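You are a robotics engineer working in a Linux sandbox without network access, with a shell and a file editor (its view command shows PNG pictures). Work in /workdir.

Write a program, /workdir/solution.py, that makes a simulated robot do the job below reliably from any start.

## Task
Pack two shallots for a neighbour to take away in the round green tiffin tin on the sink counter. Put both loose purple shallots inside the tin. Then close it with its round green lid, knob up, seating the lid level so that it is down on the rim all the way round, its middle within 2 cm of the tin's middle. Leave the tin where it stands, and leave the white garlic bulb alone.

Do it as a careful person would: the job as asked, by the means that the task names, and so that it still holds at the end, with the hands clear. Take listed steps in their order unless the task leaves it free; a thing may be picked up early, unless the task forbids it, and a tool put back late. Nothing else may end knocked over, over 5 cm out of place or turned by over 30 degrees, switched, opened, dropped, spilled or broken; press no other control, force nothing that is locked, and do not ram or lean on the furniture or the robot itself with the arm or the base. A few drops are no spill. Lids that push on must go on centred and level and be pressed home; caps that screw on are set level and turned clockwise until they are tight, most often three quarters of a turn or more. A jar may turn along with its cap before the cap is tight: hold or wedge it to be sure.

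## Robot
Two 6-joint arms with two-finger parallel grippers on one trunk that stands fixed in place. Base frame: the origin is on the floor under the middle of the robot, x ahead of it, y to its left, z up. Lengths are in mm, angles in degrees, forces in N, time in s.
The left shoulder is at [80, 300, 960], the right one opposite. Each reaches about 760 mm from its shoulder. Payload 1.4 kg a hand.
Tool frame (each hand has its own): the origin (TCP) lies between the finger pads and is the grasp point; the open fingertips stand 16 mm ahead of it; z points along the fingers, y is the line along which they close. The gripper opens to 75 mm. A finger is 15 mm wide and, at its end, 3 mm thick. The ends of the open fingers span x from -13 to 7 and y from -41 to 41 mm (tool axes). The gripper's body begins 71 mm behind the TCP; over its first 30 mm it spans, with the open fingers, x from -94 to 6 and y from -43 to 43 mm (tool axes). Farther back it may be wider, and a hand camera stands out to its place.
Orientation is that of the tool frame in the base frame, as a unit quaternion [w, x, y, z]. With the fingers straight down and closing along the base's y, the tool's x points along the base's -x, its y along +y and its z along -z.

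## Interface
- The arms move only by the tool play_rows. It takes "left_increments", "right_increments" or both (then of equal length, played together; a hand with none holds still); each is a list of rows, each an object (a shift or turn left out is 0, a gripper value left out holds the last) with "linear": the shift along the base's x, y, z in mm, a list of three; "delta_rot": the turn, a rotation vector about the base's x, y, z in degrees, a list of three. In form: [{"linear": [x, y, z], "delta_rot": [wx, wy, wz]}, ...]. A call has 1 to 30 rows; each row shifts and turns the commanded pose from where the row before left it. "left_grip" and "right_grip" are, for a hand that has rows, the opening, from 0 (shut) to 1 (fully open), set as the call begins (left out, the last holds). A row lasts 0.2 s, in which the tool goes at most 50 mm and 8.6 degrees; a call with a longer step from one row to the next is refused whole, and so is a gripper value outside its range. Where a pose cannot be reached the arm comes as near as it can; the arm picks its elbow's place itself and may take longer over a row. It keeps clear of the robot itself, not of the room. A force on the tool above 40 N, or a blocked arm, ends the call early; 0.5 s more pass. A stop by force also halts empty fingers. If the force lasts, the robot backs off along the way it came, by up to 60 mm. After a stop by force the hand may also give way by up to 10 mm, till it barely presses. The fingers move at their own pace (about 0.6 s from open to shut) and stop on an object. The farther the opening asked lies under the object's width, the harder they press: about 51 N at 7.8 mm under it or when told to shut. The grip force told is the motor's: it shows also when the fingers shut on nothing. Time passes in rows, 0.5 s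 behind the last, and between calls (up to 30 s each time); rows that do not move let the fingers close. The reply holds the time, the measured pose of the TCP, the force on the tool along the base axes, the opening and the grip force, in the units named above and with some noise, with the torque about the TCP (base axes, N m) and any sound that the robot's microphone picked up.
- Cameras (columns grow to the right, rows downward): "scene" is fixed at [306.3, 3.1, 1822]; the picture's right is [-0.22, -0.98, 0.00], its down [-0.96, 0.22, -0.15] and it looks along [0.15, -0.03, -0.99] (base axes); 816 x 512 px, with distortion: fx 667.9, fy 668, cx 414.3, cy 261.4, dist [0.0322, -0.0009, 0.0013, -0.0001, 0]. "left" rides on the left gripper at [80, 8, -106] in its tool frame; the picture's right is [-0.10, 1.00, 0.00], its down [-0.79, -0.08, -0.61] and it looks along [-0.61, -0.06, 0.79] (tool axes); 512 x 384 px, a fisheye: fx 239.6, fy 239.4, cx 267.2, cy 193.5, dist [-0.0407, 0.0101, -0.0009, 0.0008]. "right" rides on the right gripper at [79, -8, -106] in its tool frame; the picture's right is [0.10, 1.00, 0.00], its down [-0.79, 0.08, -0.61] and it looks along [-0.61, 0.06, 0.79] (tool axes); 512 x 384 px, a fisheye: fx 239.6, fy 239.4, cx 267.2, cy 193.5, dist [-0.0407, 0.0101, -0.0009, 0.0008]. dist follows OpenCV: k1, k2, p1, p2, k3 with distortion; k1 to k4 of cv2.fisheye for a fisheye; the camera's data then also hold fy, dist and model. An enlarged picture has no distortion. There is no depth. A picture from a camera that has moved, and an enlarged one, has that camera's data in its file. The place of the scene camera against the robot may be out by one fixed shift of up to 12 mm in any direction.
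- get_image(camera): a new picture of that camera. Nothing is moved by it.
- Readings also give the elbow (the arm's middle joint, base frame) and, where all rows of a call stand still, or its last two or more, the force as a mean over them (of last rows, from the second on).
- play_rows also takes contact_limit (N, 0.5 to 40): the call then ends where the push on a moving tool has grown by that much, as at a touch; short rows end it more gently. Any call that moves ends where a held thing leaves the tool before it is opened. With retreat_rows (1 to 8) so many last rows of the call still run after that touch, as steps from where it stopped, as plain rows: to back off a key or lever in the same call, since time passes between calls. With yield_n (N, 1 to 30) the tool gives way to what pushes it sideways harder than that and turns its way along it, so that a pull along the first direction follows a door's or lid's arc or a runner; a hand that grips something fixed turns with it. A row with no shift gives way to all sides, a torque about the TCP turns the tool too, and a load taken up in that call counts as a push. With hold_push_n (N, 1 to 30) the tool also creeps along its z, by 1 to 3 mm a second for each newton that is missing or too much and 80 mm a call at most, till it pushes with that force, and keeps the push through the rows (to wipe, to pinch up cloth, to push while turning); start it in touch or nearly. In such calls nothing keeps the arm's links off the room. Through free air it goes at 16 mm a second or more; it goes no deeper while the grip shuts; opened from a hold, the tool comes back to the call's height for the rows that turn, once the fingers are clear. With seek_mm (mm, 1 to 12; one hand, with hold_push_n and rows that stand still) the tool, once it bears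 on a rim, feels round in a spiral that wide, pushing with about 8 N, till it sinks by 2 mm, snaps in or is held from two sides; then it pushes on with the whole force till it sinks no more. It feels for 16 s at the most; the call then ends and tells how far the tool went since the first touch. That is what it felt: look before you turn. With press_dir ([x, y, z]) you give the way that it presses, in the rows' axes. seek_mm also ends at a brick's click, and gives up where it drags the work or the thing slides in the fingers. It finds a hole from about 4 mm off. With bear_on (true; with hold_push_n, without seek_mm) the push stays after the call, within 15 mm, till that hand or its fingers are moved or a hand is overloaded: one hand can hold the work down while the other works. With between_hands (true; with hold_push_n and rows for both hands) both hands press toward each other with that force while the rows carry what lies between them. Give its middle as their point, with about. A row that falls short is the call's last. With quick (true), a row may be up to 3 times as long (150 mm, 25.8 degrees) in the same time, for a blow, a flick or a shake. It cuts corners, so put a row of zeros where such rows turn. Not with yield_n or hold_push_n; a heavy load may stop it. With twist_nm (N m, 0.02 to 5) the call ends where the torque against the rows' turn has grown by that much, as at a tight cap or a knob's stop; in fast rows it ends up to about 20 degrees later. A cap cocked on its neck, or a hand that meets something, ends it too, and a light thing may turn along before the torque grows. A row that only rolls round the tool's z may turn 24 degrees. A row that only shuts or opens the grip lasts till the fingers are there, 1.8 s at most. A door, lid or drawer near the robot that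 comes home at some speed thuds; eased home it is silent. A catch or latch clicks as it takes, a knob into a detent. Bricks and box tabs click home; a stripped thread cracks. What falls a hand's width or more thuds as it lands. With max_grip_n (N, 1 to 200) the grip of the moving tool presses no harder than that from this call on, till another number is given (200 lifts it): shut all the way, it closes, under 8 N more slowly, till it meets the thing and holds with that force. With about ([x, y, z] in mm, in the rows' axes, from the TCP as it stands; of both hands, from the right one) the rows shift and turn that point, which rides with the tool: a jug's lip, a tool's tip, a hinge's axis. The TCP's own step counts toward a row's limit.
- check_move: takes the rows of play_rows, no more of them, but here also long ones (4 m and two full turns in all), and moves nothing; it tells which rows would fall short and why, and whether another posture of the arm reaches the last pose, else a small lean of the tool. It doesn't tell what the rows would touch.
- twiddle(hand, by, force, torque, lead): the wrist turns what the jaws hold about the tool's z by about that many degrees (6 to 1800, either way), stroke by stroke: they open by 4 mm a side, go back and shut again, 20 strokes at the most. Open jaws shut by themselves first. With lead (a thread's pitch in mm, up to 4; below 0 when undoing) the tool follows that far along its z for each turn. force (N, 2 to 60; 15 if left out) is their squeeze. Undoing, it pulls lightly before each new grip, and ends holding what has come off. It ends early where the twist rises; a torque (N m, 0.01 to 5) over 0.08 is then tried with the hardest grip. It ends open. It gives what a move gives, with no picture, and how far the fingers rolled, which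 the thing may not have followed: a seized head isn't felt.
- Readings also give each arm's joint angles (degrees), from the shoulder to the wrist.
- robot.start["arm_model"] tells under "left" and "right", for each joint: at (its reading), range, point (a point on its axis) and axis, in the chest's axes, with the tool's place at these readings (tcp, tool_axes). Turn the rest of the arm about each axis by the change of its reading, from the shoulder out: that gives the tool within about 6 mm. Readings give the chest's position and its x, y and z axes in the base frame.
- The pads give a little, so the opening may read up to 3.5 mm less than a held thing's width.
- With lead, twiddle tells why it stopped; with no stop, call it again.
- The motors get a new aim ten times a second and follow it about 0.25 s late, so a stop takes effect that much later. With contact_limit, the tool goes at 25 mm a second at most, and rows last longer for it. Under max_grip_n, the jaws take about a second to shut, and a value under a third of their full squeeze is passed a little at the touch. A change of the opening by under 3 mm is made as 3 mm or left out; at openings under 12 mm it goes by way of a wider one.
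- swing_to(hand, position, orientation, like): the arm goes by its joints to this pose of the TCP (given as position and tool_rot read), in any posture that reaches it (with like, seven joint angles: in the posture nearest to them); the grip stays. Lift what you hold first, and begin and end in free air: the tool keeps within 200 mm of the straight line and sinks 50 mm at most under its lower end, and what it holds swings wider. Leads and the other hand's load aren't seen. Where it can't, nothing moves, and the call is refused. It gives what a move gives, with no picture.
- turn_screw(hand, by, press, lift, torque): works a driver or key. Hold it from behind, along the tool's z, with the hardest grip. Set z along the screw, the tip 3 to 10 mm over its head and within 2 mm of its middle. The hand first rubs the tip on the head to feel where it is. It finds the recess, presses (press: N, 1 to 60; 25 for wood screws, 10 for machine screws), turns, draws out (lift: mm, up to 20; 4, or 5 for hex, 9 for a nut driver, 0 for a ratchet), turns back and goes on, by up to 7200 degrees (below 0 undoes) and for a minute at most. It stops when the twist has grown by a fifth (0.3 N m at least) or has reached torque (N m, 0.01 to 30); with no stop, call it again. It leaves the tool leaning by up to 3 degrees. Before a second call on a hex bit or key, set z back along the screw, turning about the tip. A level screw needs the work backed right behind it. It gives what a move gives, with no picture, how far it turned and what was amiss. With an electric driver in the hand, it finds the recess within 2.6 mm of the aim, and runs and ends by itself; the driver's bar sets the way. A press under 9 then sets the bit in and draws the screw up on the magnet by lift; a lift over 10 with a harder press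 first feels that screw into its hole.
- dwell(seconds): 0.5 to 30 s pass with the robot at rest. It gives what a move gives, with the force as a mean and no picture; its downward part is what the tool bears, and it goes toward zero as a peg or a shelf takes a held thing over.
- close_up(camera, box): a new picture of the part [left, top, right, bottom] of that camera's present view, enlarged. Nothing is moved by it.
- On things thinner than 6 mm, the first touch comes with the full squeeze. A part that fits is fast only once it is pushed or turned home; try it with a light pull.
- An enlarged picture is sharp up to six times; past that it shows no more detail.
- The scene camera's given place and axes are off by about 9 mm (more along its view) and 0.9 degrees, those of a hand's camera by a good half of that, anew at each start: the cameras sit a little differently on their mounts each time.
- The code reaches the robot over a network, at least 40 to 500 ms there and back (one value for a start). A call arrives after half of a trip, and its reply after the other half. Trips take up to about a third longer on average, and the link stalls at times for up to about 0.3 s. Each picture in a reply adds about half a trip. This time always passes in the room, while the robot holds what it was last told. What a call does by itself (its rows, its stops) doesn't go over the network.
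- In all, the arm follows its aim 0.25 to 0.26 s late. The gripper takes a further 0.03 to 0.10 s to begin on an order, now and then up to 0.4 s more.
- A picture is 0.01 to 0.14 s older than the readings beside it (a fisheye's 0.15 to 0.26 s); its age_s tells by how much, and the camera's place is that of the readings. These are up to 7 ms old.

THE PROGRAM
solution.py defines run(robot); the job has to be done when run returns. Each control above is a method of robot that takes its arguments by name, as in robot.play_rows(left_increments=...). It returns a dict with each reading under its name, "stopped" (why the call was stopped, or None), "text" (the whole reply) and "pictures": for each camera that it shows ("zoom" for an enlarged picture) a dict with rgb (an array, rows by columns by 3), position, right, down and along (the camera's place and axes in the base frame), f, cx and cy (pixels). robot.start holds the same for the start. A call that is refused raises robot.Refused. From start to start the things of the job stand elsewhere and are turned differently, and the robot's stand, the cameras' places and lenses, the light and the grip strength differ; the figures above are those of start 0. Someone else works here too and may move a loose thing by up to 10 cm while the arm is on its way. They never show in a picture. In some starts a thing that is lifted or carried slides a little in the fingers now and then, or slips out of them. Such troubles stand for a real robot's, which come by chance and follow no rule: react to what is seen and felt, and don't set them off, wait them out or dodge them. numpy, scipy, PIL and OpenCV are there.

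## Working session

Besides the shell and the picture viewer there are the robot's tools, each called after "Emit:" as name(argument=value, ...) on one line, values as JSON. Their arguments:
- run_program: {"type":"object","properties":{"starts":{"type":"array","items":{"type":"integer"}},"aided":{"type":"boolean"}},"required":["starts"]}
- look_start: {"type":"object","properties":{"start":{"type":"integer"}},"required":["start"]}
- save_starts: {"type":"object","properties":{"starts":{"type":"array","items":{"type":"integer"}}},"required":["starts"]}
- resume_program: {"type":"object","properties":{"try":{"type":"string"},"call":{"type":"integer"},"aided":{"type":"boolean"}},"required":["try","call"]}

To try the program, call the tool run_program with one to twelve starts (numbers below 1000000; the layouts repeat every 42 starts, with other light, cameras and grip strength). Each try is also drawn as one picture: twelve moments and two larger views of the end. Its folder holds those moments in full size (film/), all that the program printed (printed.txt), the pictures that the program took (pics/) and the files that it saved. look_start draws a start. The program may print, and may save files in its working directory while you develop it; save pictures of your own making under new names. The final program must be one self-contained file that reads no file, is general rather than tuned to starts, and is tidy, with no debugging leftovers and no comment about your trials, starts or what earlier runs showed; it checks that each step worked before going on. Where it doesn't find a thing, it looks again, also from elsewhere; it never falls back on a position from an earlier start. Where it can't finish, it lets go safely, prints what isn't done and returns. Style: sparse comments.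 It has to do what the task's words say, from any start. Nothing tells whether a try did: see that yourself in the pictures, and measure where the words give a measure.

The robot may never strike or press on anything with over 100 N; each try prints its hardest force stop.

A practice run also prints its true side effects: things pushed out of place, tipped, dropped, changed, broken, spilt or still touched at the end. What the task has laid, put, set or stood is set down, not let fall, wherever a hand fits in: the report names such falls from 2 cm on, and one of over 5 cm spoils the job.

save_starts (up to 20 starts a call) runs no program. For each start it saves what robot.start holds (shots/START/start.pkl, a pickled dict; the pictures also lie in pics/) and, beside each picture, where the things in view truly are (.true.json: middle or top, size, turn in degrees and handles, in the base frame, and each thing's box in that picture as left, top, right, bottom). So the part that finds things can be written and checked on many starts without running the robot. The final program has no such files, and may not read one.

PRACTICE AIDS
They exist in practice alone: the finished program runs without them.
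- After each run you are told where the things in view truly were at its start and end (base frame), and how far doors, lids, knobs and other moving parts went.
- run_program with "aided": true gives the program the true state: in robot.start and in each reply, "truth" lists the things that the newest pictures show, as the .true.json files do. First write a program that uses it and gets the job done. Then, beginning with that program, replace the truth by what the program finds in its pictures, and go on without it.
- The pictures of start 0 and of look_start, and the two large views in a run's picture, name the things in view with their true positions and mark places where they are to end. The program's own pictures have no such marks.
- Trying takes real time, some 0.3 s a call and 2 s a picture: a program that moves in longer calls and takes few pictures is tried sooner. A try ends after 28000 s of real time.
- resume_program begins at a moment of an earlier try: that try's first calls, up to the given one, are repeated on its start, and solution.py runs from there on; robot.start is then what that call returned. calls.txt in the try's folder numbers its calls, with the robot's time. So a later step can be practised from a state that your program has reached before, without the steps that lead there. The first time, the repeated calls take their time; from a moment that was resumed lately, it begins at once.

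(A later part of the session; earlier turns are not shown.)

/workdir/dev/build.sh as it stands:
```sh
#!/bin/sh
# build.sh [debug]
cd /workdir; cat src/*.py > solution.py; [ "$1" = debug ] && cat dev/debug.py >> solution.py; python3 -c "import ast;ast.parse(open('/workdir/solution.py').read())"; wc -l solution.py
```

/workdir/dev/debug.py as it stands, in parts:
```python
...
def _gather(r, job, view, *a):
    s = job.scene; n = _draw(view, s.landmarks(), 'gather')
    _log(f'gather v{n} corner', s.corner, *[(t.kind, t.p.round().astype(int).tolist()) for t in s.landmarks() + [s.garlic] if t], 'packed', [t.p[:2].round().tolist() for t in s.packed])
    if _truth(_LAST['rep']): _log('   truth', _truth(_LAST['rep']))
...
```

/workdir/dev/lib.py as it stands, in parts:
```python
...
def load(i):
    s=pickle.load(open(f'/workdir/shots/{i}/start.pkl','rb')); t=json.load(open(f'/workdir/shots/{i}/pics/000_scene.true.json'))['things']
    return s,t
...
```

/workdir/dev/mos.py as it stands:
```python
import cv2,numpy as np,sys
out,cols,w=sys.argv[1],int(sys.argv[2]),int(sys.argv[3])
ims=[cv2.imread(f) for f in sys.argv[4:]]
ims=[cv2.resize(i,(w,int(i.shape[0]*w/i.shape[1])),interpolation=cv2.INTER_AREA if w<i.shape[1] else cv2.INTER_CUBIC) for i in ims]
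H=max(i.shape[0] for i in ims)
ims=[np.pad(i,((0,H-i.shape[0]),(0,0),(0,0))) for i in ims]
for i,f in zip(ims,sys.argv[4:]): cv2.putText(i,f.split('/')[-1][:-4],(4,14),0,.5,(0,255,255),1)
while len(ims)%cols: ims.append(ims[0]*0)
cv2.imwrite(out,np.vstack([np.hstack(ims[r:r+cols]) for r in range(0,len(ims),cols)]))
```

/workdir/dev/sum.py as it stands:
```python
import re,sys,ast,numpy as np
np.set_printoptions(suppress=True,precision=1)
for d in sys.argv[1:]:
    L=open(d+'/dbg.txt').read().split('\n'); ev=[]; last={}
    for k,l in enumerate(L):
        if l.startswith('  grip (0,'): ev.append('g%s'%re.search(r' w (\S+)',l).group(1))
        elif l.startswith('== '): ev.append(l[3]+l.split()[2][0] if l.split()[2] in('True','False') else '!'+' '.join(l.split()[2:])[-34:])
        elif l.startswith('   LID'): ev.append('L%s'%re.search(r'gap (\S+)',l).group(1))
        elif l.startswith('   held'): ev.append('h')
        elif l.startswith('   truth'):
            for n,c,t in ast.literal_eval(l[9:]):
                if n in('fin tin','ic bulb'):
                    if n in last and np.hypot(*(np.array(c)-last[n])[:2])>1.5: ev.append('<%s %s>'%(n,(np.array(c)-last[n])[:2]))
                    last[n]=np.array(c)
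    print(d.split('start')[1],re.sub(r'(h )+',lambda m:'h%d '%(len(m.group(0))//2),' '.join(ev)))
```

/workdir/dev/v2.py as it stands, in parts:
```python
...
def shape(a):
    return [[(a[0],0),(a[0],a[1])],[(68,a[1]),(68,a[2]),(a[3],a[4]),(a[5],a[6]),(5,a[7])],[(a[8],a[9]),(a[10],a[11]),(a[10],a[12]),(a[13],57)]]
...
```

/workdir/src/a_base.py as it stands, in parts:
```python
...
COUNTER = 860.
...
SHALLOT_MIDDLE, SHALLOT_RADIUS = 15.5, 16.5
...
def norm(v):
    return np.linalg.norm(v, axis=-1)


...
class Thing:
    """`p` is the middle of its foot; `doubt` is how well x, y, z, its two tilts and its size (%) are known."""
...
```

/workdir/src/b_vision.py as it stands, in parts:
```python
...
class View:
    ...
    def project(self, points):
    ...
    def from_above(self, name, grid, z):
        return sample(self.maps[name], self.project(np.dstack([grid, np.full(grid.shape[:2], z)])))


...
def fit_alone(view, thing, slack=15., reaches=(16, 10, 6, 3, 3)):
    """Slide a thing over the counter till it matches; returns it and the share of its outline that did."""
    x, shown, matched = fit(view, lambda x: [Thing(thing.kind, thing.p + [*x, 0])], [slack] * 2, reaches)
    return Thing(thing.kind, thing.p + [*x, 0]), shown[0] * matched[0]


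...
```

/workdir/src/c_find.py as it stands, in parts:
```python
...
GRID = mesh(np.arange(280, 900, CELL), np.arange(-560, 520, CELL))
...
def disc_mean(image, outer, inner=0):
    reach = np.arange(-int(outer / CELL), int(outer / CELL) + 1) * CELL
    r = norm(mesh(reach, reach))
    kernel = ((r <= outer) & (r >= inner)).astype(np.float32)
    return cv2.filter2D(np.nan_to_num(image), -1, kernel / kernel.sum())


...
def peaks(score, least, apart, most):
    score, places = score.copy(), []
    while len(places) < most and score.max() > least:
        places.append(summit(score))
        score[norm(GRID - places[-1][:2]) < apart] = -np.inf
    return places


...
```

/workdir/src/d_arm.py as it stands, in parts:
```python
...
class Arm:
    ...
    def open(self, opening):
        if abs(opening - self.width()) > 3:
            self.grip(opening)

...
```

Emit:
run_program(starts=[126,127,132,134,137,140,141,142,148,149,150,151], aided=true)

```text
start 126: the program ran to its end; ended at 230 s after 105 calls; force stops 0; side effects: none; picture: runs/015_start126/film.png
truly, at the start (base frame, mm): shallot middle [634.0, 95.0, 880.0], turned 75.0 degrees; tiffin top [561.0, -110.0, 864.0], turned 62.0 degrees; shallot middle [508.0, -247.0, 881.0], turned 38.0 degrees; tiffin lid middle [482.0, 104.0, 888.0], turned -179.0 degrees; tiffin tin middle [561.0, -110.0, 890.0], turned 62.0 degrees; right stove knob middle [564.0, 303.0, 932.0], turned to -0.0 degrees (shut 0.0, open 160.0); garlic bulb middle [750.0, -20.0, 884.0], turned -90.0 degrees
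truly, at the end (base frame, mm): shallot middle [586.0, -146.0, 878.0], turned -39.0 degrees; tiffin top [560.0, -110.0, 864.0], turned 62.0 degrees; shallot middle [562.0, -123.0, 883.0], turned 50.0 degrees; tiffin lid middle [562.0, -111.0, 943.0], turned 157.0 degrees; tiffin tin middle [560.0, -110.0, 890.0], turned 62.0 degrees; right stove knob middle [564.0, 303.0, 932.0], turned to -0.0 degrees (shut 0.0, open 160.0)
truly, parts that move: right stove knob turns from 0 (shut) to 160 (open) degrees: -0 at the start, -0 to -0 on the way, -0 at the end; left stove knob turns from 0 (shut) to 160 (open) degrees: -0 at the start, -0 to -0 on the way, -0 at the end
fault {'k': ('move', 25)}
Trying again: the shallot is not where it was.
Done: both shallots are in the tin and the lid is seated.

start 127: the program ran to its end; ended at 265 s after 117 calls; force stops 0; side effects: none; picture: runs/015_start127/film.png
truly, at the start (base frame, mm): shallot middle [669.0, 88.0, 880.0], turned -63.0 degrees; tiffin top [483.0, -41.0, 864.0], turned 77.0 degrees; shallot middle [512.0, -161.0, 881.0], turned 164.0 degrees; tiffin lid middle [496.0, 169.0, 888.0], turned 21.0 degrees; tiffin tin middle [483.0, -41.0, 890.0], turned 77.0 degrees; right stove knob middle [564.0, 353.0, 932.0], turned to -0.0 degrees (shut 0.0, open 160.0); garlic bulb middle [750.0, 30.0, 884.0], turned -90.0 degrees
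truly, at the end (base frame, mm): tiffin lid middle [485.0, -43.0, 943.0], turned -2.0 degrees; tiffin tin middle [483.0, -41.0, 890.0], turned 77.0 degrees; right stove knob middle [564.0, 353.0, 932.0], turned to -0.0 degrees (shut 0.0, open 160.0)
truly, parts that move: right stove knob turns from 0 (shut) to 160 (open) degrees: -0 at the start, -0 to -0 on the way, -0 at the end; left stove knob turns from 0 (shut) to 160 (open) degrees: -0 at the start, -0 to -0 on the way, -0 at the end; sink tap lever turns from 0 (shut) to 80 (open) degrees: -0 at the start, -0 to -0 on the way, -0 at the end
fault {'k': ('move', 70)}
Trying again: the shallot has slipped.
Done: both shallots are in the tin and the lid is seated.

start 132: the program ran to its end; ended at 292 s after 120 calls; force stops 0; side effects: none; picture: runs/015_start132/film.png
truly, at the start (base frame, mm): shallot middle [652.0, 70.0, 880.0], turned -171.0 degrees; tiffin top [594.0, -62.0, 864.0], turned 96.0 degrees; shallot middle [457.0, -164.0, 881.0], turned -81.0 degrees; tiffin lid middle [487.0, 90.0, 888.0], turned -90.0 degrees; tiffin tin middle [594.0, -62.0, 890.0], turned 96.0 degrees; right stove knob middle [564.0, 303.0, 932.0], turned to -0.0 degrees (shut 0.0, open 160.0); left stove knob middle [550.0, 703.0, 932.0], turned to -0.0 degrees (shut 0.0, open 160.0); right counter curtain fold middle [411.0, -288.0, 435.0], slid to 0.0 (shut 0.0, open 410.0)
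truly, at the end (base frame, mm): shallot middle [565.0, -68.0, 877.0], turned 23.0 degrees; tiffin top [594.0, -62.0, 864.0], turned 96.0 degrees; shallot middle [618.0, -52.0, 885.0], turned -70.0 degrees; tiffin lid middle [593.0, -62.0, 943.0], turned -109.0 degrees; tiffin tin middle [594.0, -62.0, 890.0], turned 96.0 degrees; right stove knob middle [564.0, 303.0, 932.0], turned to -0.0 degrees (shut 0.0, open 160.0)
truly, parts that move: right stove knob turns from 0 (shut) to 160 (open) degrees: -0 at the start, -0 to -0 on the way, -0 at the end; left stove knob turns from 0 (shut) to 160 (open) degrees: -0 at the start, -0 to -0 on the way, -0 at the end; right counter curtain fold slides from 0 (shut) to 410 (open) mm: 0 at the start, 0 to 0 on the way, 0 at the end
fault {'k': ('sdrop', 0.0)}
Trying again: injected slip.
Done: both shallots are in the tin and the lid is seated.

start 134: the program ran to its end; ended at 226 s after 94 calls; force stops 0; side effects: shallot was dropped, not set down; shallot was let fall 8 cm into its place; picture: runs/015_start134/film.png
truly, at the start (base frame, mm): shallot middle [650.0, -4.0, 880.0], turned 94.0 degrees; tiffin top [525.0, -58.0, 864.0], turned 5.0 degrees; shallot middle [496.0, -185.0, 881.0], turned -35.0 degrees; tiffin lid middle [533.0, 103.0, 888.0], turned -178.0 degrees; tiffin tin middle [525.0, -58.0, 890.0], turned 5.0 degrees; right stove knob middle [614.0, 303.0, 932.0], turned to -0.0 degrees (shut 0.0, open 160.0)
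truly, at the end (base frame, mm): shallot middle [508.0, -19.0, 877.0], turned 153.0 degrees; tiffin top [525.0, -58.0, 864.0], turned 5.0 degrees; tiffin lid middle [526.0, -59.0, 943.0], turned 169.0 degrees; tiffin tin middle [525.0, -58.0, 890.0], turned 5.0 degrees; right stove knob middle [614.0, 303.0, 932.0], turned to -0.0 degrees (shut 0.0, open 160.0)
truly, parts that move: right stove knob turns from 0 (shut) to 160 (open) degrees: -0 at the start, -0 to -0 on the way, -0 at the end; left stove knob turns from 0 (shut) to 160 (open) degrees: -0 at the start, -0 to -0 on the way, -0 at the end
fault {'k': ('sdrop', 0.5)}
Trying again: injected slip.
Done: both shallots are in the tin and the lid is seated.

start 137: the program ran to its end; ended at 324 s after 130 calls; force stops 0; side effects: shallot was dropped, not set down; shallot was let fall 8 cm into its place; picture: runs/015_start137/film.png
truly, at the start (base frame, mm): shallot middle [647.0, 88.0, 880.0], turned 145.0 degrees; tiffin top [584.0, -40.0, 864.0], turned 85.0 degrees; shallot middle [503.0, -148.0, 881.0], turned 7.0 degrees; tiffin lid middle [526.0, 169.0, 888.0], turned 12.0 degrees; tiffin tin middle [584.0, -40.0, 890.0], turned 85.0 degrees; right stove knob middle [564.0, 353.0, 932.0], turned to -0.0 degrees (shut 0.0, open 160.0); garlic bulb middle [750.0, 30.0, 884.0], turned -90.0 degrees
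truly, at the end (base frame, mm): tiffin top [584.0, -40.0, 864.0], turned 85.0 degrees; tiffin lid middle [583.0, -42.0, 943.0], turned 0.0 degrees; tiffin tin middle [584.0, -40.0, 890.0], turned 85.0 degrees; right stove knob middle [564.0, 353.0, 932.0], turned to -0.0 degrees (shut 0.0, open 160.0)
truly, parts that move: right stove knob turns from 0 (shut) to 160 (open) degrees: -0 at the start, -0 to -0 on the way, -0 at the end; left stove knob turns from 0 (shut) to 160 (open) degrees: -0 at the start, -0 to -0 on the way, -0 at the end
fault {'k': ('sdrop', 0.8)}
Trying again: injected slip.
Trying again: the right arm stopped: stopped in row 6 (right hand): the held thing left the tool; the commanded pose is now the measured one.
Trying again: the right arm stopped: stopped in row 11 (right hand): the held thing left the tool; the commanded pose is now the measured one.
Done: both shallots are in the tin and the lid is seated.

start 140: the program ran to its end; ended at 366 s after 145 calls; force stops 0; side effects: none; picture: runs/015_start140/film.png
truly, at the start (base frame, mm): shallot middle [557.0, 62.0, 880.0], turned -119.0 degrees; tiffin top [435.0, -55.0, 864.0], turned 64.0 degrees; shallot middle [410.0, -207.0, 881.0], turned -152.0 degrees; tiffin lid middle [444.0, 148.0, 888.0], turned 95.0 degrees; tiffin tin middle [435.0, -55.0, 890.0], turned 64.0 degrees; garlic bulb middle [700.0, 30.0, 884.0], turned -90.0 degrees
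truly, at the end (base frame, mm): tiffin lid middle [447.0, -48.0, 943.0], turned 65.0 degrees; tiffin tin middle [447.0, -48.0, 890.0], turned 66.0 degrees; right stove knob middle [514.0, 353.0, 932.0], turned to -0.0 degrees (shut 0.0, open 160.0)
truly, parts that move: right stove knob turns from 0 (shut) to 160 (open) degrees: -0 at the start, -0 to -0 on the way, -0 at the end; left stove knob turns from 0 (shut) to 160 (open) degrees: -0 at the start, -0 to -0 on the way, -0 at the end; right counter curtain fold slides from 0 (shut) to 410 (open) mm: 0 at the start, 0 to 0 on the way, 0 at the end
fault {'k': ('ldrop', 0.55)}
Trying again: missed the shallot.
Trying again: injected slip.
Done: both shallots are in the tin and the lid is seated.

start 141: the program ran to its end; ended at 250 s after 111 calls; force stops 0; side effects: none; picture: runs/015_start141/film.png
truly, at the start (base frame, mm): shallot middle [634.0, 94.0, 880.0], turned -54.0 degrees; tiffin top [524.0, -38.0, 864.0], turned -89.0 degrees; shallot middle [474.0, -249.0, 881.0], turned -85.0 degrees; tiffin lid middle [488.0, 167.0, 888.0], turned -11.0 degrees; tiffin tin middle [524.0, -38.0, 890.0], turned -89.0 degrees; right stove knob middle [564.0, 353.0, 932.0], turned to -0.0 degrees (shut 0.0, open 160.0); garlic bulb middle [750.0, 30.0, 884.0], turned -90.0 degrees
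truly, at the end (base frame, mm): tiffin lid middle [524.0, -39.0, 943.0], turned -33.0 degrees; tiffin tin middle [524.0, -39.0, 890.0], turned -89.0 degrees; right stove knob middle [564.0, 353.0, 932.0], turned to -0.0 degrees (shut 0.0, open 160.0)
truly, parts that move: right stove knob turns from 0 (shut) to 160 (open) degrees: -0 at the start, -0 to -0 on the way, -0 at the end; left stove knob turns from 0 (shut) to 160 (open) degrees: -0 at the start, -0 to -0 on the way, -0 at the end; right counter curtain fold slides from 0 (shut) to 410 (open) mm: 0 at the start, 0 to 0 on the way, 0 at the end
fault {'k': ('ldrop', 0.7)}
Trying again: injected slip.
Done: both shallots are in the tin and the lid is seated.

start 142: the program ran to its end; ended at 286 s after 134 calls; force stops 0; side effects: none; picture: runs/015_start142/film.png
truly, at the start (base frame, mm): shallot middle [683.0, 47.0, 880.0], turned -111.0 degrees; tiffin top [529.0, -57.0, 864.0], turned 89.0 degrees; shallot middle [507.0, -259.0, 881.0], turned -73.0 degrees; tiffin lid middle [487.0, 140.0, 888.0], turned -90.0 degrees; tiffin tin middle [529.0, -57.0, 890.0], turned 89.0 degrees; right stove knob middle [564.0, 353.0, 932.0], turned to -0.0 degrees (shut 0.0, open 160.0); garlic bulb middle [750.0, 30.0, 884.0], turned -90.0 degrees
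truly, at the end (base frame, mm): tiffin lid middle [528.0, -57.0, 943.0], turned -107.0 degrees; tiffin tin middle [529.0, -57.0, 890.0], turned 89.0 degrees; right stove knob middle [564.0, 353.0, 932.0], turned to -0.0 degrees (shut 0.0, open 160.0)
truly, parts that move: right stove knob turns from 0 (shut) to 160 (open) degrees: -0 at the start, -0 to -0 on the way, -0 at the end; left stove knob turns from 0 (shut) to 160 (open) degrees: -0 at the start, -0 to -0 on the way, -0 at the end; sink tap lever turns from 0 (shut) to 80 (open) degrees: -0 at the start, -0 to -0 on the way, -0 at the end
fault {'k': ('ldrop', 0.85)}
Trying again: injected slip.
Done: both shallots are in the tin and the lid is seated.

start 148: the program ran to its end; ended at 264 s after 102 calls; force stops 0; side effects: tiffin lid was dropped, not set down; tiffin lid was let fall 5 cm into its place; picture: runs/015_start148/film.png
truly, at the start (base frame, mm): shallot middle [694.0, -3.0, 880.0], turned -175.0 degrees; tiffin top [563.0, -60.0, 864.0], turned -91.0 degrees; shallot middle [472.0, -187.0, 881.0], turned -60.0 degrees; tiffin lid middle [487.0, 90.0, 888.0], turned -90.0 degrees; tiffin tin middle [563.0, -60.0, 890.0], turned -91.0 degrees; right stove knob middle [564.0, 303.0, 932.0], turned to -0.0 degrees (shut 0.0, open 160.0)
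truly, at the end (base frame, mm): shallot middle [577.0, -79.0, 884.0], turned -154.0 degrees; tiffin top [563.0, -60.0, 864.0], turned -91.0 degrees; shallot middle [577.0, -35.0, 885.0], turned -10.0 degrees; tiffin lid middle [562.0, -62.0, 943.0], turned -101.0 degrees; tiffin tin middle [563.0, -60.0, 890.0], turned -91.0 degrees; right stove knob middle [564.0, 303.0, 932.0], turned to -0.0 degrees (shut 0.0, open 160.0)
truly, parts that move: right stove knob turns from 0 (shut) to 160 (open) degrees: -0 at the start, -0 to -0 on the way, -0 at the end; left stove knob turns from 0 (shut) to 160 (open) degrees: -0 at the start, -0 to -0 on the way, -0 at the end
fault {'k': ('ldrop', 1.0)}
Trying again: the lid is not where it was.
Trying again: injected slip.
Done: both shallots are in the tin and the lid is seated.

start 149: the program ran to its end; ended at 286 s after 134 calls; force stops 0; side effects: none; picture: runs/015_start149/film.png
truly, at the start (base frame, mm): shallot middle [663.0, 58.0, 880.0], turned 67.0 degrees; tiffin top [490.0, 0.0, 864.0], turned -90.0 degrees; shallot middle [511.0, -105.0, 881.0], turned -53.0 degrees; tiffin lid middle [487.0, 140.0, 888.0], turned -90.0 degrees; tiffin tin middle [490.0, 0.0, 890.0], turned -90.0 degrees; right stove knob middle [564.0, 353.0, 932.0], turned to -0.0 degrees (shut 0.0, open 160.0); garlic bulb middle [750.0, 30.0, 884.0], turned -90.0 degrees
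truly, at the end (base frame, mm): shallot middle [499.0, -10.0, 884.0], turned 71.0 degrees; tiffin top [490.0, 0.0, 864.0], turned -90.0 degrees; shallot middle [500.0, 26.0, 885.0], turned 67.0 degrees; tiffin lid middle [492.0, 0.0, 943.0], turned -108.0 degrees; tiffin tin middle [490.0, 0.0, 890.0], turned -90.0 degrees; right stove knob middle [564.0, 353.0, 932.0], turned to -0.0 degrees (shut 0.0, open 160.0)
truly, parts that move: right stove knob turns from 0 (shut) to 160 (open) degrees: -0 at the start, -0 to -0 on the way, -0 at the end; left stove knob turns from 0 (shut) to 160 (open) degrees: -0 at the start, -0 to -0 on the way, -0 at the end
fault {'k': ('off', 8)}
Trying again: the lid is not where it was.
Done: both shallots are in the tin and the lid is seated.

start 150: the program ran to its end; ended at 313 s after 132 calls; force stops 0; side effects: none; picture: runs/015_start150/film.png
truly, at the start (base frame, mm): shallot middle [658.0, 117.0, 880.0], turned 62.0 degrees; tiffin top [471.0, -41.0, 864.0], turned -150.0 degrees; shallot middle [435.0, -227.0, 881.0], turned -93.0 degrees; tiffin lid middle [431.0, 145.0, 888.0], turned 1.0 degrees; tiffin tin middle [471.0, -41.0, 890.0], turned -150.0 degrees; right stove knob middle [514.0, 353.0, 932.0], turned to -0.0 degrees (shut 0.0, open 160.0); garlic bulb middle [700.0, 30.0, 884.0], turned -90.0 degrees
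truly, at the end (base frame, mm): shallot middle [482.0, -50.0, 884.0], turned 18.0 degrees; tiffin top [471.0, -41.0, 864.0], turned -151.0 degrees; shallot middle [477.0, -4.0, 885.0], turned -27.0 degrees; tiffin lid middle [471.0, -40.0, 943.0], turned -8.0 degrees; tiffin tin middle [471.0, -41.0, 890.0], turned -151.0 degrees; right stove knob middle [514.0, 353.0, 932.0], turned to -0.0 degrees (shut 0.0, open 160.0)
truly, parts that move: right stove knob turns from 0 (shut) to 160 (open) degrees: -0 at the start, -0 to -0 on the way, -0 at the end; left stove knob turns from 0 (shut) to 160 (open) degrees: -0 at the start, -0 to -0 on the way, -0 at the end; right counter curtain fold slides from 0 (shut) to 410 (open) mm: 0 at the start, 0 to 0 on the way, 0 at the end
fault {'k': ('off', 22)}
Trying again: the left arm stopped: stopped in row 6 (left hand): the held thing left the tool; the commanded pose is now the measured one.
Done: both shallots are in the tin and the lid is seated.

start 151: the program ran to its end; ended at 279 s after 116 calls; force stops 0; side effects: none; picture: runs/015_start151/film.png
truly, at the start (base frame, mm): shallot middle [665.0, 20.0, 880.0], turned 13.0 degrees; tiffin top [490.0, -50.0, 864.0], turned -90.0 degrees; shallot middle [469.0, -168.0, 881.0], turned 109.0 degrees; tiffin lid middle [487.0, 90.0, 888.0], turned -90.0 degrees; tiffin tin middle [490.0, -50.0, 890.0], turned -90.0 degrees; right stove knob middle [564.0, 303.0, 932.0], turned to -0.0 degrees (shut 0.0, open 160.0)
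truly, at the end (base frame, mm): tiffin lid middle [490.0, -54.0, 943.0], turned -106.0 degrees; tiffin tin middle [490.0, -53.0, 890.0], turned -90.0 degrees; right stove knob middle [564.0, 303.0, 932.0], turned to -0.0 degrees (shut 0.0, open 160.0)
truly, parts that move: right stove knob turns from 0 (shut) to 160 (open) degrees: -0 at the start, -0 to -0 on the way, -0 at the end; left stove knob turns from 0 (shut) to 160 (open) degrees: -0 at the start, -0 to -0 on the way, -0 at the end
fault {'k': ('ldrop', 0.4)}
Trying again: injected slip.
Done: both shallots are in the tin and the lid is seated.
```

```bash
cd /workdir; sh dev/build.sh; python3 dev/sum.py runs/015_start*
```

```text
1297 solution.py
126 !the shallot is not where it was g26.5 fF g30.8 fF fT g39.1 h5 cF L-0.6 L-0.3 cT
127 g29.3 !the shallot has slipped g29.4 fF g27.4 fF fT g38.9 h6 cF L0.3 L0.7 cT
132 g28.6 g0.0 !injected slip g33.4 fF g28.3 fF fT g39.1 h7 cF L0.5 L0.4 cT
134 g30.4 g0.0 !injected slip g31.6 fF fT g38.8 h5 cF L-0.5 L0.5 cT
137 g28.9 g0.3 !injected slip g28.9 fF fT g38.9 !anded pose is now the measured one L-53.8 L-54.1 L-54.7 g38.9 h1 !anded pose is now the measured one L-52.7 L-54.3 L-53.9 g38.6 h5 cF L-0.6 L0.4 cT
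140 g31.0 fF g30.7 fF g0.0 !missed the shallot <fin tin [11. 11.]> fT g38.9 h1 g0.0 !injected slip <fin tin [ 0. -4.]> L-1.6 L-1.8 L-1.6 g38.9 h5 cF L0.4 L-0.3 cT
141 g29.9 fF g33.7 fF fT g38.9 h1 g0.0 !injected slip L2.6 L2.6 L1.9 g38.9 h5 cF L0.8 L1.2 cT
142 g28.9 fF g31.4 fF fT g38.9 h1 g0.0 !injected slip L6.4 L6.8 L6.3 g38.9 h7 cF L0.4 L0.6 cT
148 g29.8 fF g32.6 fF fT !the lid is not where it was g39.0 h1 g0.0 !injected slip L-0.3 L0.0 cT
149 g29.4 fF g29.4 fF fT !the lid is not where it was g39.0 h2 cF L7.2 L8.0 L6.3 L7.7 g39.0 h5 cF L-0.0 L1.7 cT
150 g30.4 fF g32.2 fF fT g38.9 !anded pose is now the measured one L-52.4 L-53.2 L-52.9 g39.0 h2 cF L13.1 L13.8 L13.9 g38.9 h5 cF L0.1 L0.4 cT
151 g31.5 fF g29.4 fF fT g39.0 h1 g0.0 !injected slip <fin tin [ 0. -3.]> L3.0 L2.8 L1.8 g39.1 h5 cF L-0.3 L-0.0 cT
```

```bash
cd /workdir; awk '/== fill False/{n++} n>=1' runs/015_start140/dbg.txt | grep -vE "glide|travel" | sed -E 's/ +/ /g; s/ th \[.*//' | cut -c1-250 | head -38; echo; grep -vE "travel" runs/015_start127/dbg.txt | sed -E 's/ +/ /g' | cut -c1-300 | sed -n 3,30p
```

```text
== fill False
 grip (75.0,) w 74.9 0.1 at [452.4 -80.2 966.6] F [-4.5, 4.3, -2.3]
gather v7 corner [385. 53. 860.] ('tin', [444, -67, 860]) ('lid', [457, 135, 860]) ('shallot', [418, -221, 860]) ('garlic', [714, 14, 860]) packed [[469.0, -102.0]]
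 truth [('shallot', [453.0, -89.0, 884.0], 38), ('shallot', [410.0, -207.0, 881.0], 0), ('fin lid', [444.0, 148.0, 888.0], 0), ('fin tin', [435.0, -55.0, 890.0], 0)]
 plan left cost 0.7 gap 14.0 [ -8.4 24.4 4.3 0.1 -0.1 3.5 13. -11.1] end [446.4 -67.2 891.3]
 plan right cost 1.2 gap 11.3 [ 7.8 25.5 19.4 0. 0.3 3.8 36.3 -7.6] end [441.2 -57.9 891.5]
 plan left cost 0.3 gap 5.6 [16.3 43. 0.6 0. 61.3 16.7 -7.1] end [ 413.4 -217.6 877.1]
 plan right cost 0.0 gap 6.1 [-0.2 25.5 0.3 0. 62.4 1.4 -1.9] end [ 412.9 -222.2 878.7]
look v8 left dx [-1.2 -3.2 -2. ] dr [ 1.2 0.5 -0.9] z 0.8 -> shift [ 5.2 -17.7 1.4] twist [ 1.4 -2.3 -2. ] tin:0.40/1.00 lid:0.00/0.00 shallot:1.00/0.74
 truth [('shallot', [453.0, -89.0, 884.0], 38), ('shallot', [410.0, -207.0, 881.0], 0), ('fin lid', [444.0, 148.0, 888.0], 0), ('fin tin', [435.0, -55.0, 890.0], 0), ('ic bulb', [700.0, 30.0, 884.0], 0)]
 plan left cost 0.6 gap 5.8 [18.4 42.6 0.3 0. 61.4 16. -6.8] end [ 413.7 -215.7 877.3]
 grip (61.368777192105924,) w 61.2 0.0 at [ 394.8 -211.8 955.3] F [-3.0, 4.5, -1.3]
look v9 left dx [-0.7 -1. 0.3] dr [ 0.2 0.4 -0.4] z 0.9 -> shift [ 4.4 -18.6 1.8] twist [ 1.6 -1.9 -2.4] tin:0.46/0.88 lid:0.00/0.00 shallot:1.00/0.79
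 truth [('shallot', [453.0, -89.0, 884.0], 38), ('shallot', [410.0, -207.0, 881.0], 0), ('fin lid', [444.0, 148.0, 888.0], 0), ('fin tin', [435.0, -55.0, 890.0], 0), ('ic bulb', [700.0, 30.0, 884.0], 0)]
 plan left cost 0.5 gap 5.9 [18.4 42.6 0.3 0. 61.4 16. -6.8] end [ 413.2 -214.3 877.3]
 grip (0, 18.0) w 30.7 14.9 at [ 414.4 -215.1 876.4] F [-1.1, 2.4, 0.9]
 plan left cost 1.1 gap 12.9 [-7.7 20.6 1.8 0. -0. 5.6 25.4 -1.3] end [444.7 -65.4 889.8]
look v10 left dx [ 1.6 -0.1 -0.8] dr [-1.5 -0.9 0.7] z 1.0 -> shift [ 6.1 -18.8 1. ] twist [ 0.1 -2.7 -1.7] tin:0.78/0.94 lid:0.20/1.00
 truth [('shallot', [453.0, -89.0, 884.0], 38), ('shallot', [422.0, -43.0, 967.0], 22), ('fin lid', [444.0, 148.0, 888.0], 0), ('fin tin', [435.0, -55.0, 890.0], 0), ('ic bulb', [700.0, 30.0, 884.0], 0)]
 plan left cost 1.1 gap 12.9 [-7.7 20.6 1.8 0. -0. 5.6 25.4 -1.3] end [444.8 -64.9 889.8]
 grip (46.0,) w 45.6 0.0 at [445.3 -65.3 888.4] F [-2.5, 2.0, 0.3]
== fill False
 grip (75.0,) w 74.6 0.0 at [424.1 -49.7 971. ] F [3.9, -2.5, 1.4]
gather v11 corner [385. 53. 860.] ('tin', [444, -67, 860]) ('lid', [457, 135, 860]) ('garlic', [714, 14, 860]) packed [[462.0, -103.0]]
 truth [('shallot', [454.0, -92.0, 883.0], 43), ('shallot', [434.0, -68.0, 883.0], 43), ('fin lid', [444.0, 148.0, 888.0], 0), ('fin tin', [435.0, -55.0, 890.0], 0)]
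gather v12 corner [385. 53. 860.] ('tin', [444, -67, 860]) ('lid', [457, 135, 860]) ('garlic', [714, 14, 860]) packed [[462.0, -103.0]]
 truth [('shallot', [454.0, -92.0, 883.0], 43), ('shallot', [434.0, -68.0, 883.0], 43), ('fin lid', [444.0, 148.0, 888.0], 0), ('fin tin', [435.0, -55.0, 890.0], 0), ('ic bulb', [700.0, 30.0, 884.0], 0)]
gather v13 corner [385. 53. 860.] ('tin', [444, -67, 860]) ('lid', [457, 135, 860]) ('garlic', [714, 14, 860]) packed [[462.0, -103.0]]
 truth [('shallot', [454.0, -92.0, 883.0], 43), ('shallot', [434.0, -68.0, 883.0], 43), ('fin lid', [444.0, 148.0, 888.0], 0), ('fin tin', [435.0, -55.0, 890.0], 0), ('ic bulb', [700.0, 30.0, 884.0], 0)]
gather v14 corner [385. 53. 860.] ('tin', [444, -67, 860]) ('lid', [457, 135, 860]) ('shallot', [468, -129, 860]) ('garlic', [714, 14, 860]) packed [[462.0, -103.0]]
 truth [('shallot', [454.0, -92.0, 883.0], 43), ('shallot', [434.0, -68.0, 883.0], 43), ('fin lid', [444.0, 148.0, 888.0], 0), ('fin tin', [435.0, -55.0, 890.0], 0), ('ic bulb', [700.0, 30.0, 884.0], 0)]
 plan left cost 0.8 gap 14.3 [-0.2 19.7 1.2 -0. 0. 3. 45.5 -6.9] end [441.9 -64.8 891.1]
 plan right cost 1.1 gap 12.5 [16.5 30.6 -9.3 0.3 0.2 3.6 26. 8.9] end [453.1 -62.7 890.9]
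 plan left cost 24.2 gap -6.3 [-4.3 28.2 22.9 0.6 75. 34.2 29.6] end [ 465.7 -126.6 884.8]
 plan right cost 13.1 gap 3.2 [-60. 1.6 29.8 0.3 75. 2.1 18.1] end [ 467.8 -128.1 882.8]
look v15 right dx [ 3.6 -0.6 -2.5] dr [-1. -0. 0.2] z 0.7 -> shift [ 12.2 -12.1 -0.4] twist [ 1.4 -1.5 -0.3] tin:0.84/0.84 lid:0.00/0.00 shallot:0.00/0.00
 truth [('shallot', [454.0, -92.0, 883.0], 43), ('shallot', [434.0, -68.0, 883.0], 43), ('fin lid', [444.0, 148.0, 888.0], 0), ('fin tin', [435.0, -55.0, 890.0], 0), ('ic bulb', [700.0, 30.0, 884.0], 0)]
 plan right cost 12.2 gap 4.1 [-60. 1.6 29.8 0.3 75. 2.1 18.1] end [ 467.8 -128.1 882.8]

 glide t 8.4 to [ 394.4 -300.4 954.7] err [ 1.6 -1.9 -1. ] [-0.1 -0. 0. ] F [-0.6, 0.9, -2.9] w 75.0 calls 1
mount [ 7.3 2.2 -4.3] [-0.5 0.3 -0. ]
gather v1 corner [430. 82. 860.] ('tin', [486, -25, 860]) ('lid', [503, 186, 860]) ('shallot', [677, 102, 860]) ('shallot', [516, -146, 860]) ('garlic', [758, 42, 860]) packed []
 truth [('shallot', [669.0, 88.0, 880.0], 0), ('shallot', [512.0, -161.0, 881.0], 0), ('fin lid', [496.0, 169.0, 888.0], 0), ('fin tin', [483.0, -41.0, 890.0], 0)]
look v2 left dx [ 1.3 19.8 -4.3] dr [-1.4 0.4 1.5] z 1.2 -> shift [ 1.3 19.8 -4.3] twist [-1.4 0.4 1.5] tin:1.00/0.94 lid:1.00/0.84 shallot:1.00/0.82 shallot:0.28/0.00 th [[0.2, -0.7], [-1.5, -1.1], [1.3, 0.6], [0.0, -0.0]]
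 truth [('shallot', [669.0, 88.0, 880.0], 0), ('shallot', [512.0, -161.0, 881.0], 0), ('fin lid', [496.0, 169.0, 888.0], 0), ('fin tin', [483.0, -41.0, 890.0], 0)]
look v3 right dx [-0.4 17.1 5.2] dr [ 1.6 -4. -0.3] z 1.1 -> shift [-0.4 17.1 5.2] twist [ 1.6 -4. -0.3] tin:1.00/0.97 lid:0.71/1.00 shallot:0.77/0.77 shallot:1.00/0.74 th [[1.5, -1.2], [1.1, -0.6], [-2.0, 1.6], [-0.5, -0.8]]
 truth [('shallot', [669.0, 88.0, 880.0], 0), ('shallot', [512.0, -161.0, 881.0], 0), ('fin lid', [496.0, 169.0, 888.0], 0), ('fin tin', [483.0, -41.0, 890.0], 0)]
 plan left cost 2.2 gap 12.3 [ 13. 35.2 -4.8 0.4 -0.2 2.6 10.8 -34.5] end [500. -35.3 889.6]
 plan right cost 2.3 gap 12.2 [ 4.6 36.7 -9.4 0.4 0.2 3.7 33.7 4.3] end [501.8 -20.6 890.7]
 plan left cost 0.3 gap 6.1 [ 7. 40.5 -0.3 0. 73.3 32.6 -1.7] end [628.8 49.2 877.8]
 plan right cost 4.7 gap 5.3 [ 20.4 51.7 -14.6 0.5 57.9 25.9 29.3] end [629.8 42.4 881.7]
 plan left cost 39.7 gap -2.8 [-30.4 62. 40.2 1. 50.7 20.8 4.8] end [ 552.1 -194.1 884.3]
 plan right cost 26.7 gap -4.1 [ 17.9 58.4 -25.1 1. 75. 3. -4.5] end [ 548.2 -206.2 885.4]
look v4 right dx [2. 2.2 3.1] dr [ 0.1 2.5 -1.1] z 1.7 -> shift [ 1.6 19.3 8.2] twist [ 1.7 -1.5 -1.4] tin:0.93/0.94 lid:0.19/0.45 shallot:1.00/0.28 th [[-1.2, -0.3], [-0.6, 0.0], [1.1, -0.5]]
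 truth [('shallot', [669.0, 88.0, 880.0], 0), ('shallot', [512.0, -161.0, 881.0], 0), ('fin lid', [496.0, 169.0, 888.0], 0), ('fin tin', [483.0, -41.0, 890.0], 0), ('ic bulb', [750.0, 30.0, 884.0], 0)]
 plan right cost 26.7 gap -4.1 [ 17.9 58.4 -25.1 1. 75. 3. -4.5] end [ 548.2 -206.2 885.4]
 glide t 41.6 to [ 546.9 -206.4 921.4] err [-1.7 -0.8 -2.4] [-0.1 0.6 -0.1] F [0.1, -0.1, 2.6] w 75.0 3 calls 1
look v5 right dx [ 0. -0. 0.9] dr [ 0.1 -0.2 0.1] z 0.3 -> shift [ 1.7 19.3 9.1] twist [ 1.8 -1.7 -1.4] tin:0.81/0.84 lid:0.00/0.00 shallot:0.31/0.00 th [[-0.0, 0.1], [0.0, 0.0], [0.0, 0.0]]
 truth [('shallot', [669.0, 88.0, 880.0], 0), ('shallot', [512.0, -161.0, 881.0], 0), ('fin lid', [496.0, 169.0, 888.0], 0), ('fin tin', [483.0, -41.0, 890.0], 0), ('ic bulb', [750.0, 30.0, 884.0], 0)]
 plan right cost 26.7 gap -4.1 [ 17.9 58.4 -25.1 1. 75. 3. -4.5] end [ 548.2 -206.2 885.4]
 glide t 43.7 to [ 547.3 -206.3 910.6] err [-0.2 0.3 -1. ] [ 0. 0.3 -0.2] F [-0.2, 0.1, 2.3] w 75.0 3 calls 1
 glide t 51.3 to [ 548.2 -206.2 885.4] err [-1. -0.2 17.2] [ 1.7 -1. 1.3] F [-14.9, -6.9, 14.6] w 75.0 2 calls 4
 grip (0, 18.0) w 29.3 16.0 at [ 534.6 -192. 894.5] F [-20.8, -4.8, 15.7]
 glide t 60.4 to [ 546.9 -206.4 921.4] err [-3.1 0.1 -2.8] [-1. 0.6 0.3] F [2.4, 0.9, -2.8] w 5.1 calls 1
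 glide t 62.5 to [ 546.2 -211.1 965.4] err [-0.8 1.7 -2.9] [-0.5 0.4 -0.4] F [-1.7, 0.1, -2.5] w 0.0 calls 1
 !! fill the shallot has slipped
== fill the shallot has slipped
```

```bash
cd /workdir; d=runs/015_start140; python3 - <<'E'
import cv2,numpy as np,glob
d='/workdir/runs/015_start140/'
a=cv2.imread(glob.glob(d+'v11_*')[0]); 
g=a[...,1].astype(int)-np.maximum(a[...,0],a[...,2]); ys,xs=np.nonzero(g>30); cx,cy=int(np.median(xs)),int(np.median(ys))
cv2.imwrite('/tmp/v11crop.jpg',cv2.resize(a[max(cy-96,0):cy+96,cx-128:cx+128],None,fx=4,fy=4,interpolation=cv2.INTER_CUBIC))
E
python3 dev/mos.py /tmp/m.jpg 3 660 /tmp/v11crop.jpg $d/v12_* $d/v13_* $d/v14_* runs/015_start127/v04_* runs/015_start127/v05_*
```

```text
(no output)
```

View /tmp/m.jpg

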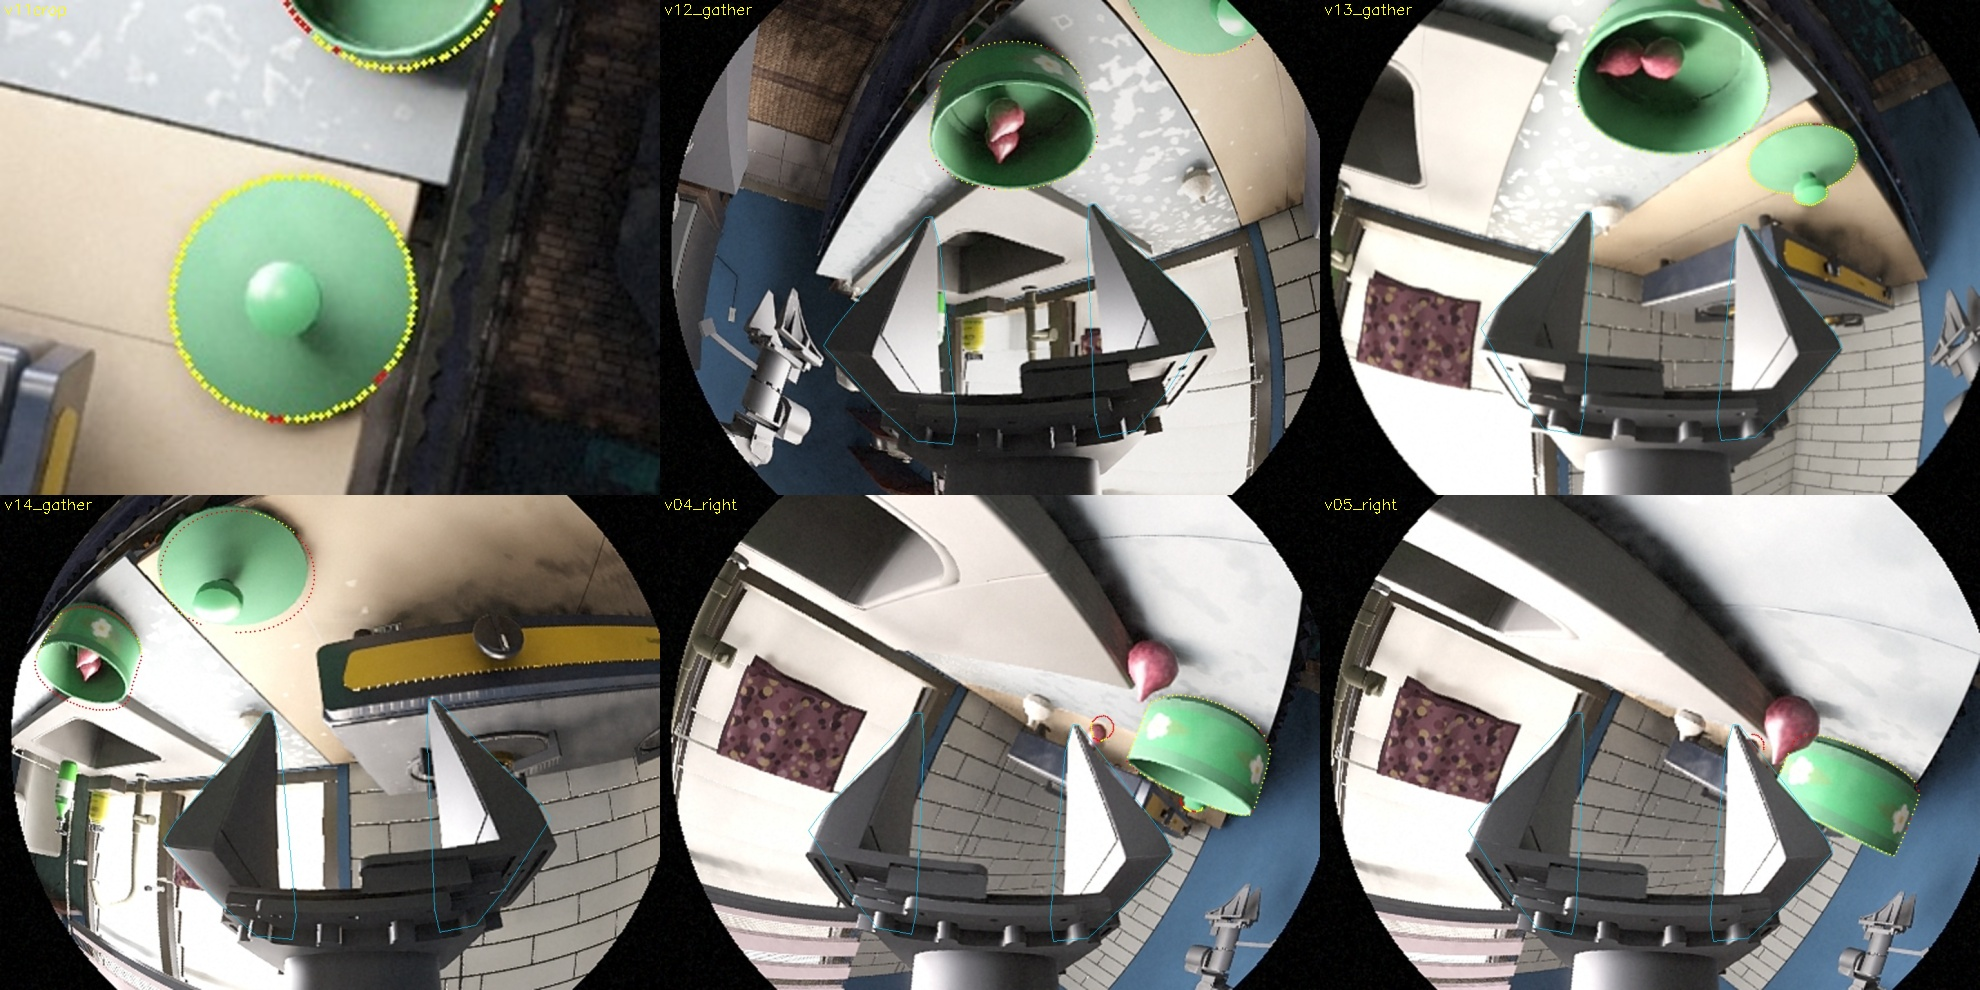

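```bash
cd /workdir; cat > dev/y1.py <<'E'
exec(open('/workdir/dev/lib.py').read())
import re,ast,os
# all overhead pictures of the fill phase, with the truth from the log
def cases():
    for d in sorted(glob.glob('runs/01[2-9]_start*')):
        if not os.path.exists(d+'/dbg.txt'): continue
        L=open(d+'/dbg.txt').read().split('== fill True')[0].split('\n')
        pics=sorted(glob.glob(d+'/pics/*_scene.png')); pics=[p for p in pics if not p.endswith('/000_scene.png')]
        k=0
        for i,l in enumerate(L):
            if l.startswith('gather') and L[i+1].startswith('   truth'):
                n=int(l.split()[1][1:]); im=cv2.imread(f'{d}/v{n:02d}_gather.jpg')
                if im.shape[1]!=816: continue
                T=ast.literal_eval(L[i+1][9:]); yield d,n,pics[k][:-4],T,l; k+=1
if __name__=='__main__' and len(sys.argv)==1:
    C=list(cases()); pickle.dump(C,open('/tmp/cases.pkl','wb')); tot=0
    for d,n,p,T,l in C:
        tin=[np.array(c) for nm,c,t in T if nm=='fin tin'][0]; S=[(np.array(c),t) for nm,c,t in T if nm=='shallot']
        ins=[s for s in S if norm((s[0]-tin)[:2])<62]; got=ast.literal_eval(l.split('packed ')[1]); tot+=len(ins)
        if len(got)!=len(ins) or l.count("'shallot'")!=len(S)-len(ins): print(d,n,len(S),[((s[0]-tin)[:2].tolist(),s[1]) for s in ins],got,l.count("'shallot'"))
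    print(len(C),tot)
E
python3 dev/y1.py
```

```text
runs/012_start20 11 2 [([-17.0, 1.0], 0), ([18.0, -14.0], 0)] [[592.0, 15.0]] 0
runs/012_start36 1 2 [] [] 3
runs/012_start36 7 2 [([24.0, -13.0], 0)] [[671.0, -68.0]] 2
runs/013_start137 11 2 [([17.0, -16.0], 0), ([21.0, 17.0], 0)] [[616.0, -45.0]] 0
runs/013_start147 14 2 [([-13.0, 7.0], 0), ([19.0, -9.0], 0)] [[550.0, -37.0]] 0
runs/014_start153 11 2 [([6.0, -15.0], 0), ([8.0, 18.0], 0)] [[488.0, -25.0]] 0
runs/014_start156 11 2 [([10.0, -15.0], 0), ([10.0, 19.0], 0)] [[467.0, -30.0]] 0
runs/015_start140 11 2 [([19.0, -37.0], 43), ([-1.0, -13.0], 43)] [[462.0, -103.0]] 0
151 147
```

```bash
cd /workdir; cat > dev/y2.py <<'E'
import sys; A=sys.argv[1:]; sys.argv=['x','y']
exec(open('/workdir/dev/y1.py').read())
C=pickle.load(open('/tmp/cases.pkl','rb')); out=[]
for d,n,p,T,l in C:
    tin=[np.array(c) for nm,c,t in T if nm=='fin tin'][0]; S=[np.array(c) for nm,c,t in T if nm=='shallot']
    ins=[s for s in S if norm((s-tin)[:2])<62]; got=ast.literal_eval(l.split('packed ')[1])
    if len(got)==len(ins) and l.count("'shallot'")==len(S)-len(ins): continue
    v=View(pic(p)); image=v.from_above('purple',GRID,COUNTER+SHALLOT_MIDDLE); sc=disc_mean(image,14)-.5*disc_mean(image,44,34)
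    P=peaks(sc,.15,29,5); r=[]
    for q in P:
        s,m=fit_alone(v,Thing('shallot',q),8.,(8,5,3)); r.append((q[:2].tolist(),round(float(sc[int((q[0]-280)/2),int((q[1]+560)/2)]),2),s.p[:2].round().tolist(),round(float(m),2)))
    print(d[5:],n,r)
    u=v.project(tin).astype(int); a=v.data['rgb'][u[1]-60:u[1]+60,u[0]-60:u[0]+60,::-1]; b=(np.nan_to_num(v.maps['purple'])[u[1]-60:u[1]+60,u[0]-60:u[0]+60,None]*[255,255,255]).astype(np.uint8)
    out.append(cv2.resize(np.vstack([a,b]),None,fx=2,fy=2,interpolation=cv2.INTER_CUBIC))
cv2.imwrite('/tmp/m.jpg',np.hstack(out))
E
python3 dev/y2.py; grep ^gather runs/012_start36/dbg.txt | head -2; grep -c "^gather" runs/012_start20/dbg.txt runs/013_start137/dbg.txt runs/013_start147/dbg.txt runs/014_start15[36]/dbg.txt
```

```text
012_start20 11 [([594.0, 12.0], 0.88, [592.0, 15.0], 0.9), ([566.0, 22.0], 0.41, [571.0, 22.0], 0.33)]
012_start36 1 [([558.0, -172.0], 0.93, [557.0, -172.0], 0.79), ([728.0, 86.0], 0.72, [726.0, 89.0], 0.72), ([588.0, -170.0], 0.27, [586.0, -169.0], 0.33)]
012_start36 7 [([558.0, -172.0], 0.93, [557.0, -172.0], 0.85), ([672.0, -66.0], 0.8, [671.0, -68.0], 0.36), ([588.0, -172.0], 0.28, [586.0, -172.0], 0.36)]
013_start137 11 [([612.0, -44.0], 0.82, [616.0, -45.0], 0.44), ([612.0, -74.0], 0.42, [615.0, -76.0], 0.13), ([620.0, -16.0], 0.25, [626.0, -15.0], 0.15)]
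013_start147 14 [([554.0, -38.0], 0.91, [550.0, -37.0], 0.74), ([526.0, -28.0], 0.54, [529.0, -27.0], 0.33)]
014_start153 11 [([484.0, -24.0], 0.77, [488.0, -25.0], 0.41), ([492.0, 4.0], 0.4, [495.0, -0.0], 0.23), ([484.0, -54.0], 0.28, [488.0, -54.0], 0.15)]
014_start156 11 [([464.0, -30.0], 0.77, [467.0, -30.0], 0.28), ([468.0, -60.0], 0.51, [470.0, -59.0], 0.15), ([472.0, -2.0], 0.31, [474.0, -3.0], 0.1)]
015_start140 11 [([464.0, -102.0], 0.96, [462.0, -103.0], 0.59), ([450.0, -76.0], 0.74, [453.0, -81.0], 0.51)]
gather v1 corner [490.  75. 860.] ('tin', [642, -49, 860]) ('lid', [600, 170, 860]) ('shallot', [557, -172, 860]) ('shallot', [726, 89, 860]) ('shallot', [586, -169, 860]) ('garlic', [812, 40, 860]) packed []
gather v7 corner [490.  75. 860.] ('tin', [638, -48, 860]) ('lid', [599, 170, 860]) ('shallot', [557, -172, 860]) ('shallot', [586, -172, 860]) ('garlic', [812, 40, 860]) packed [[671.0, -68.0]]
runs/012_start20/dbg.txt:9
runs/013_start137/dbg.txt:8
runs/013_start147/dbg.txt:10
runs/014_start153/dbg.txt:9
runs/014_start156/dbg.txt:9
```

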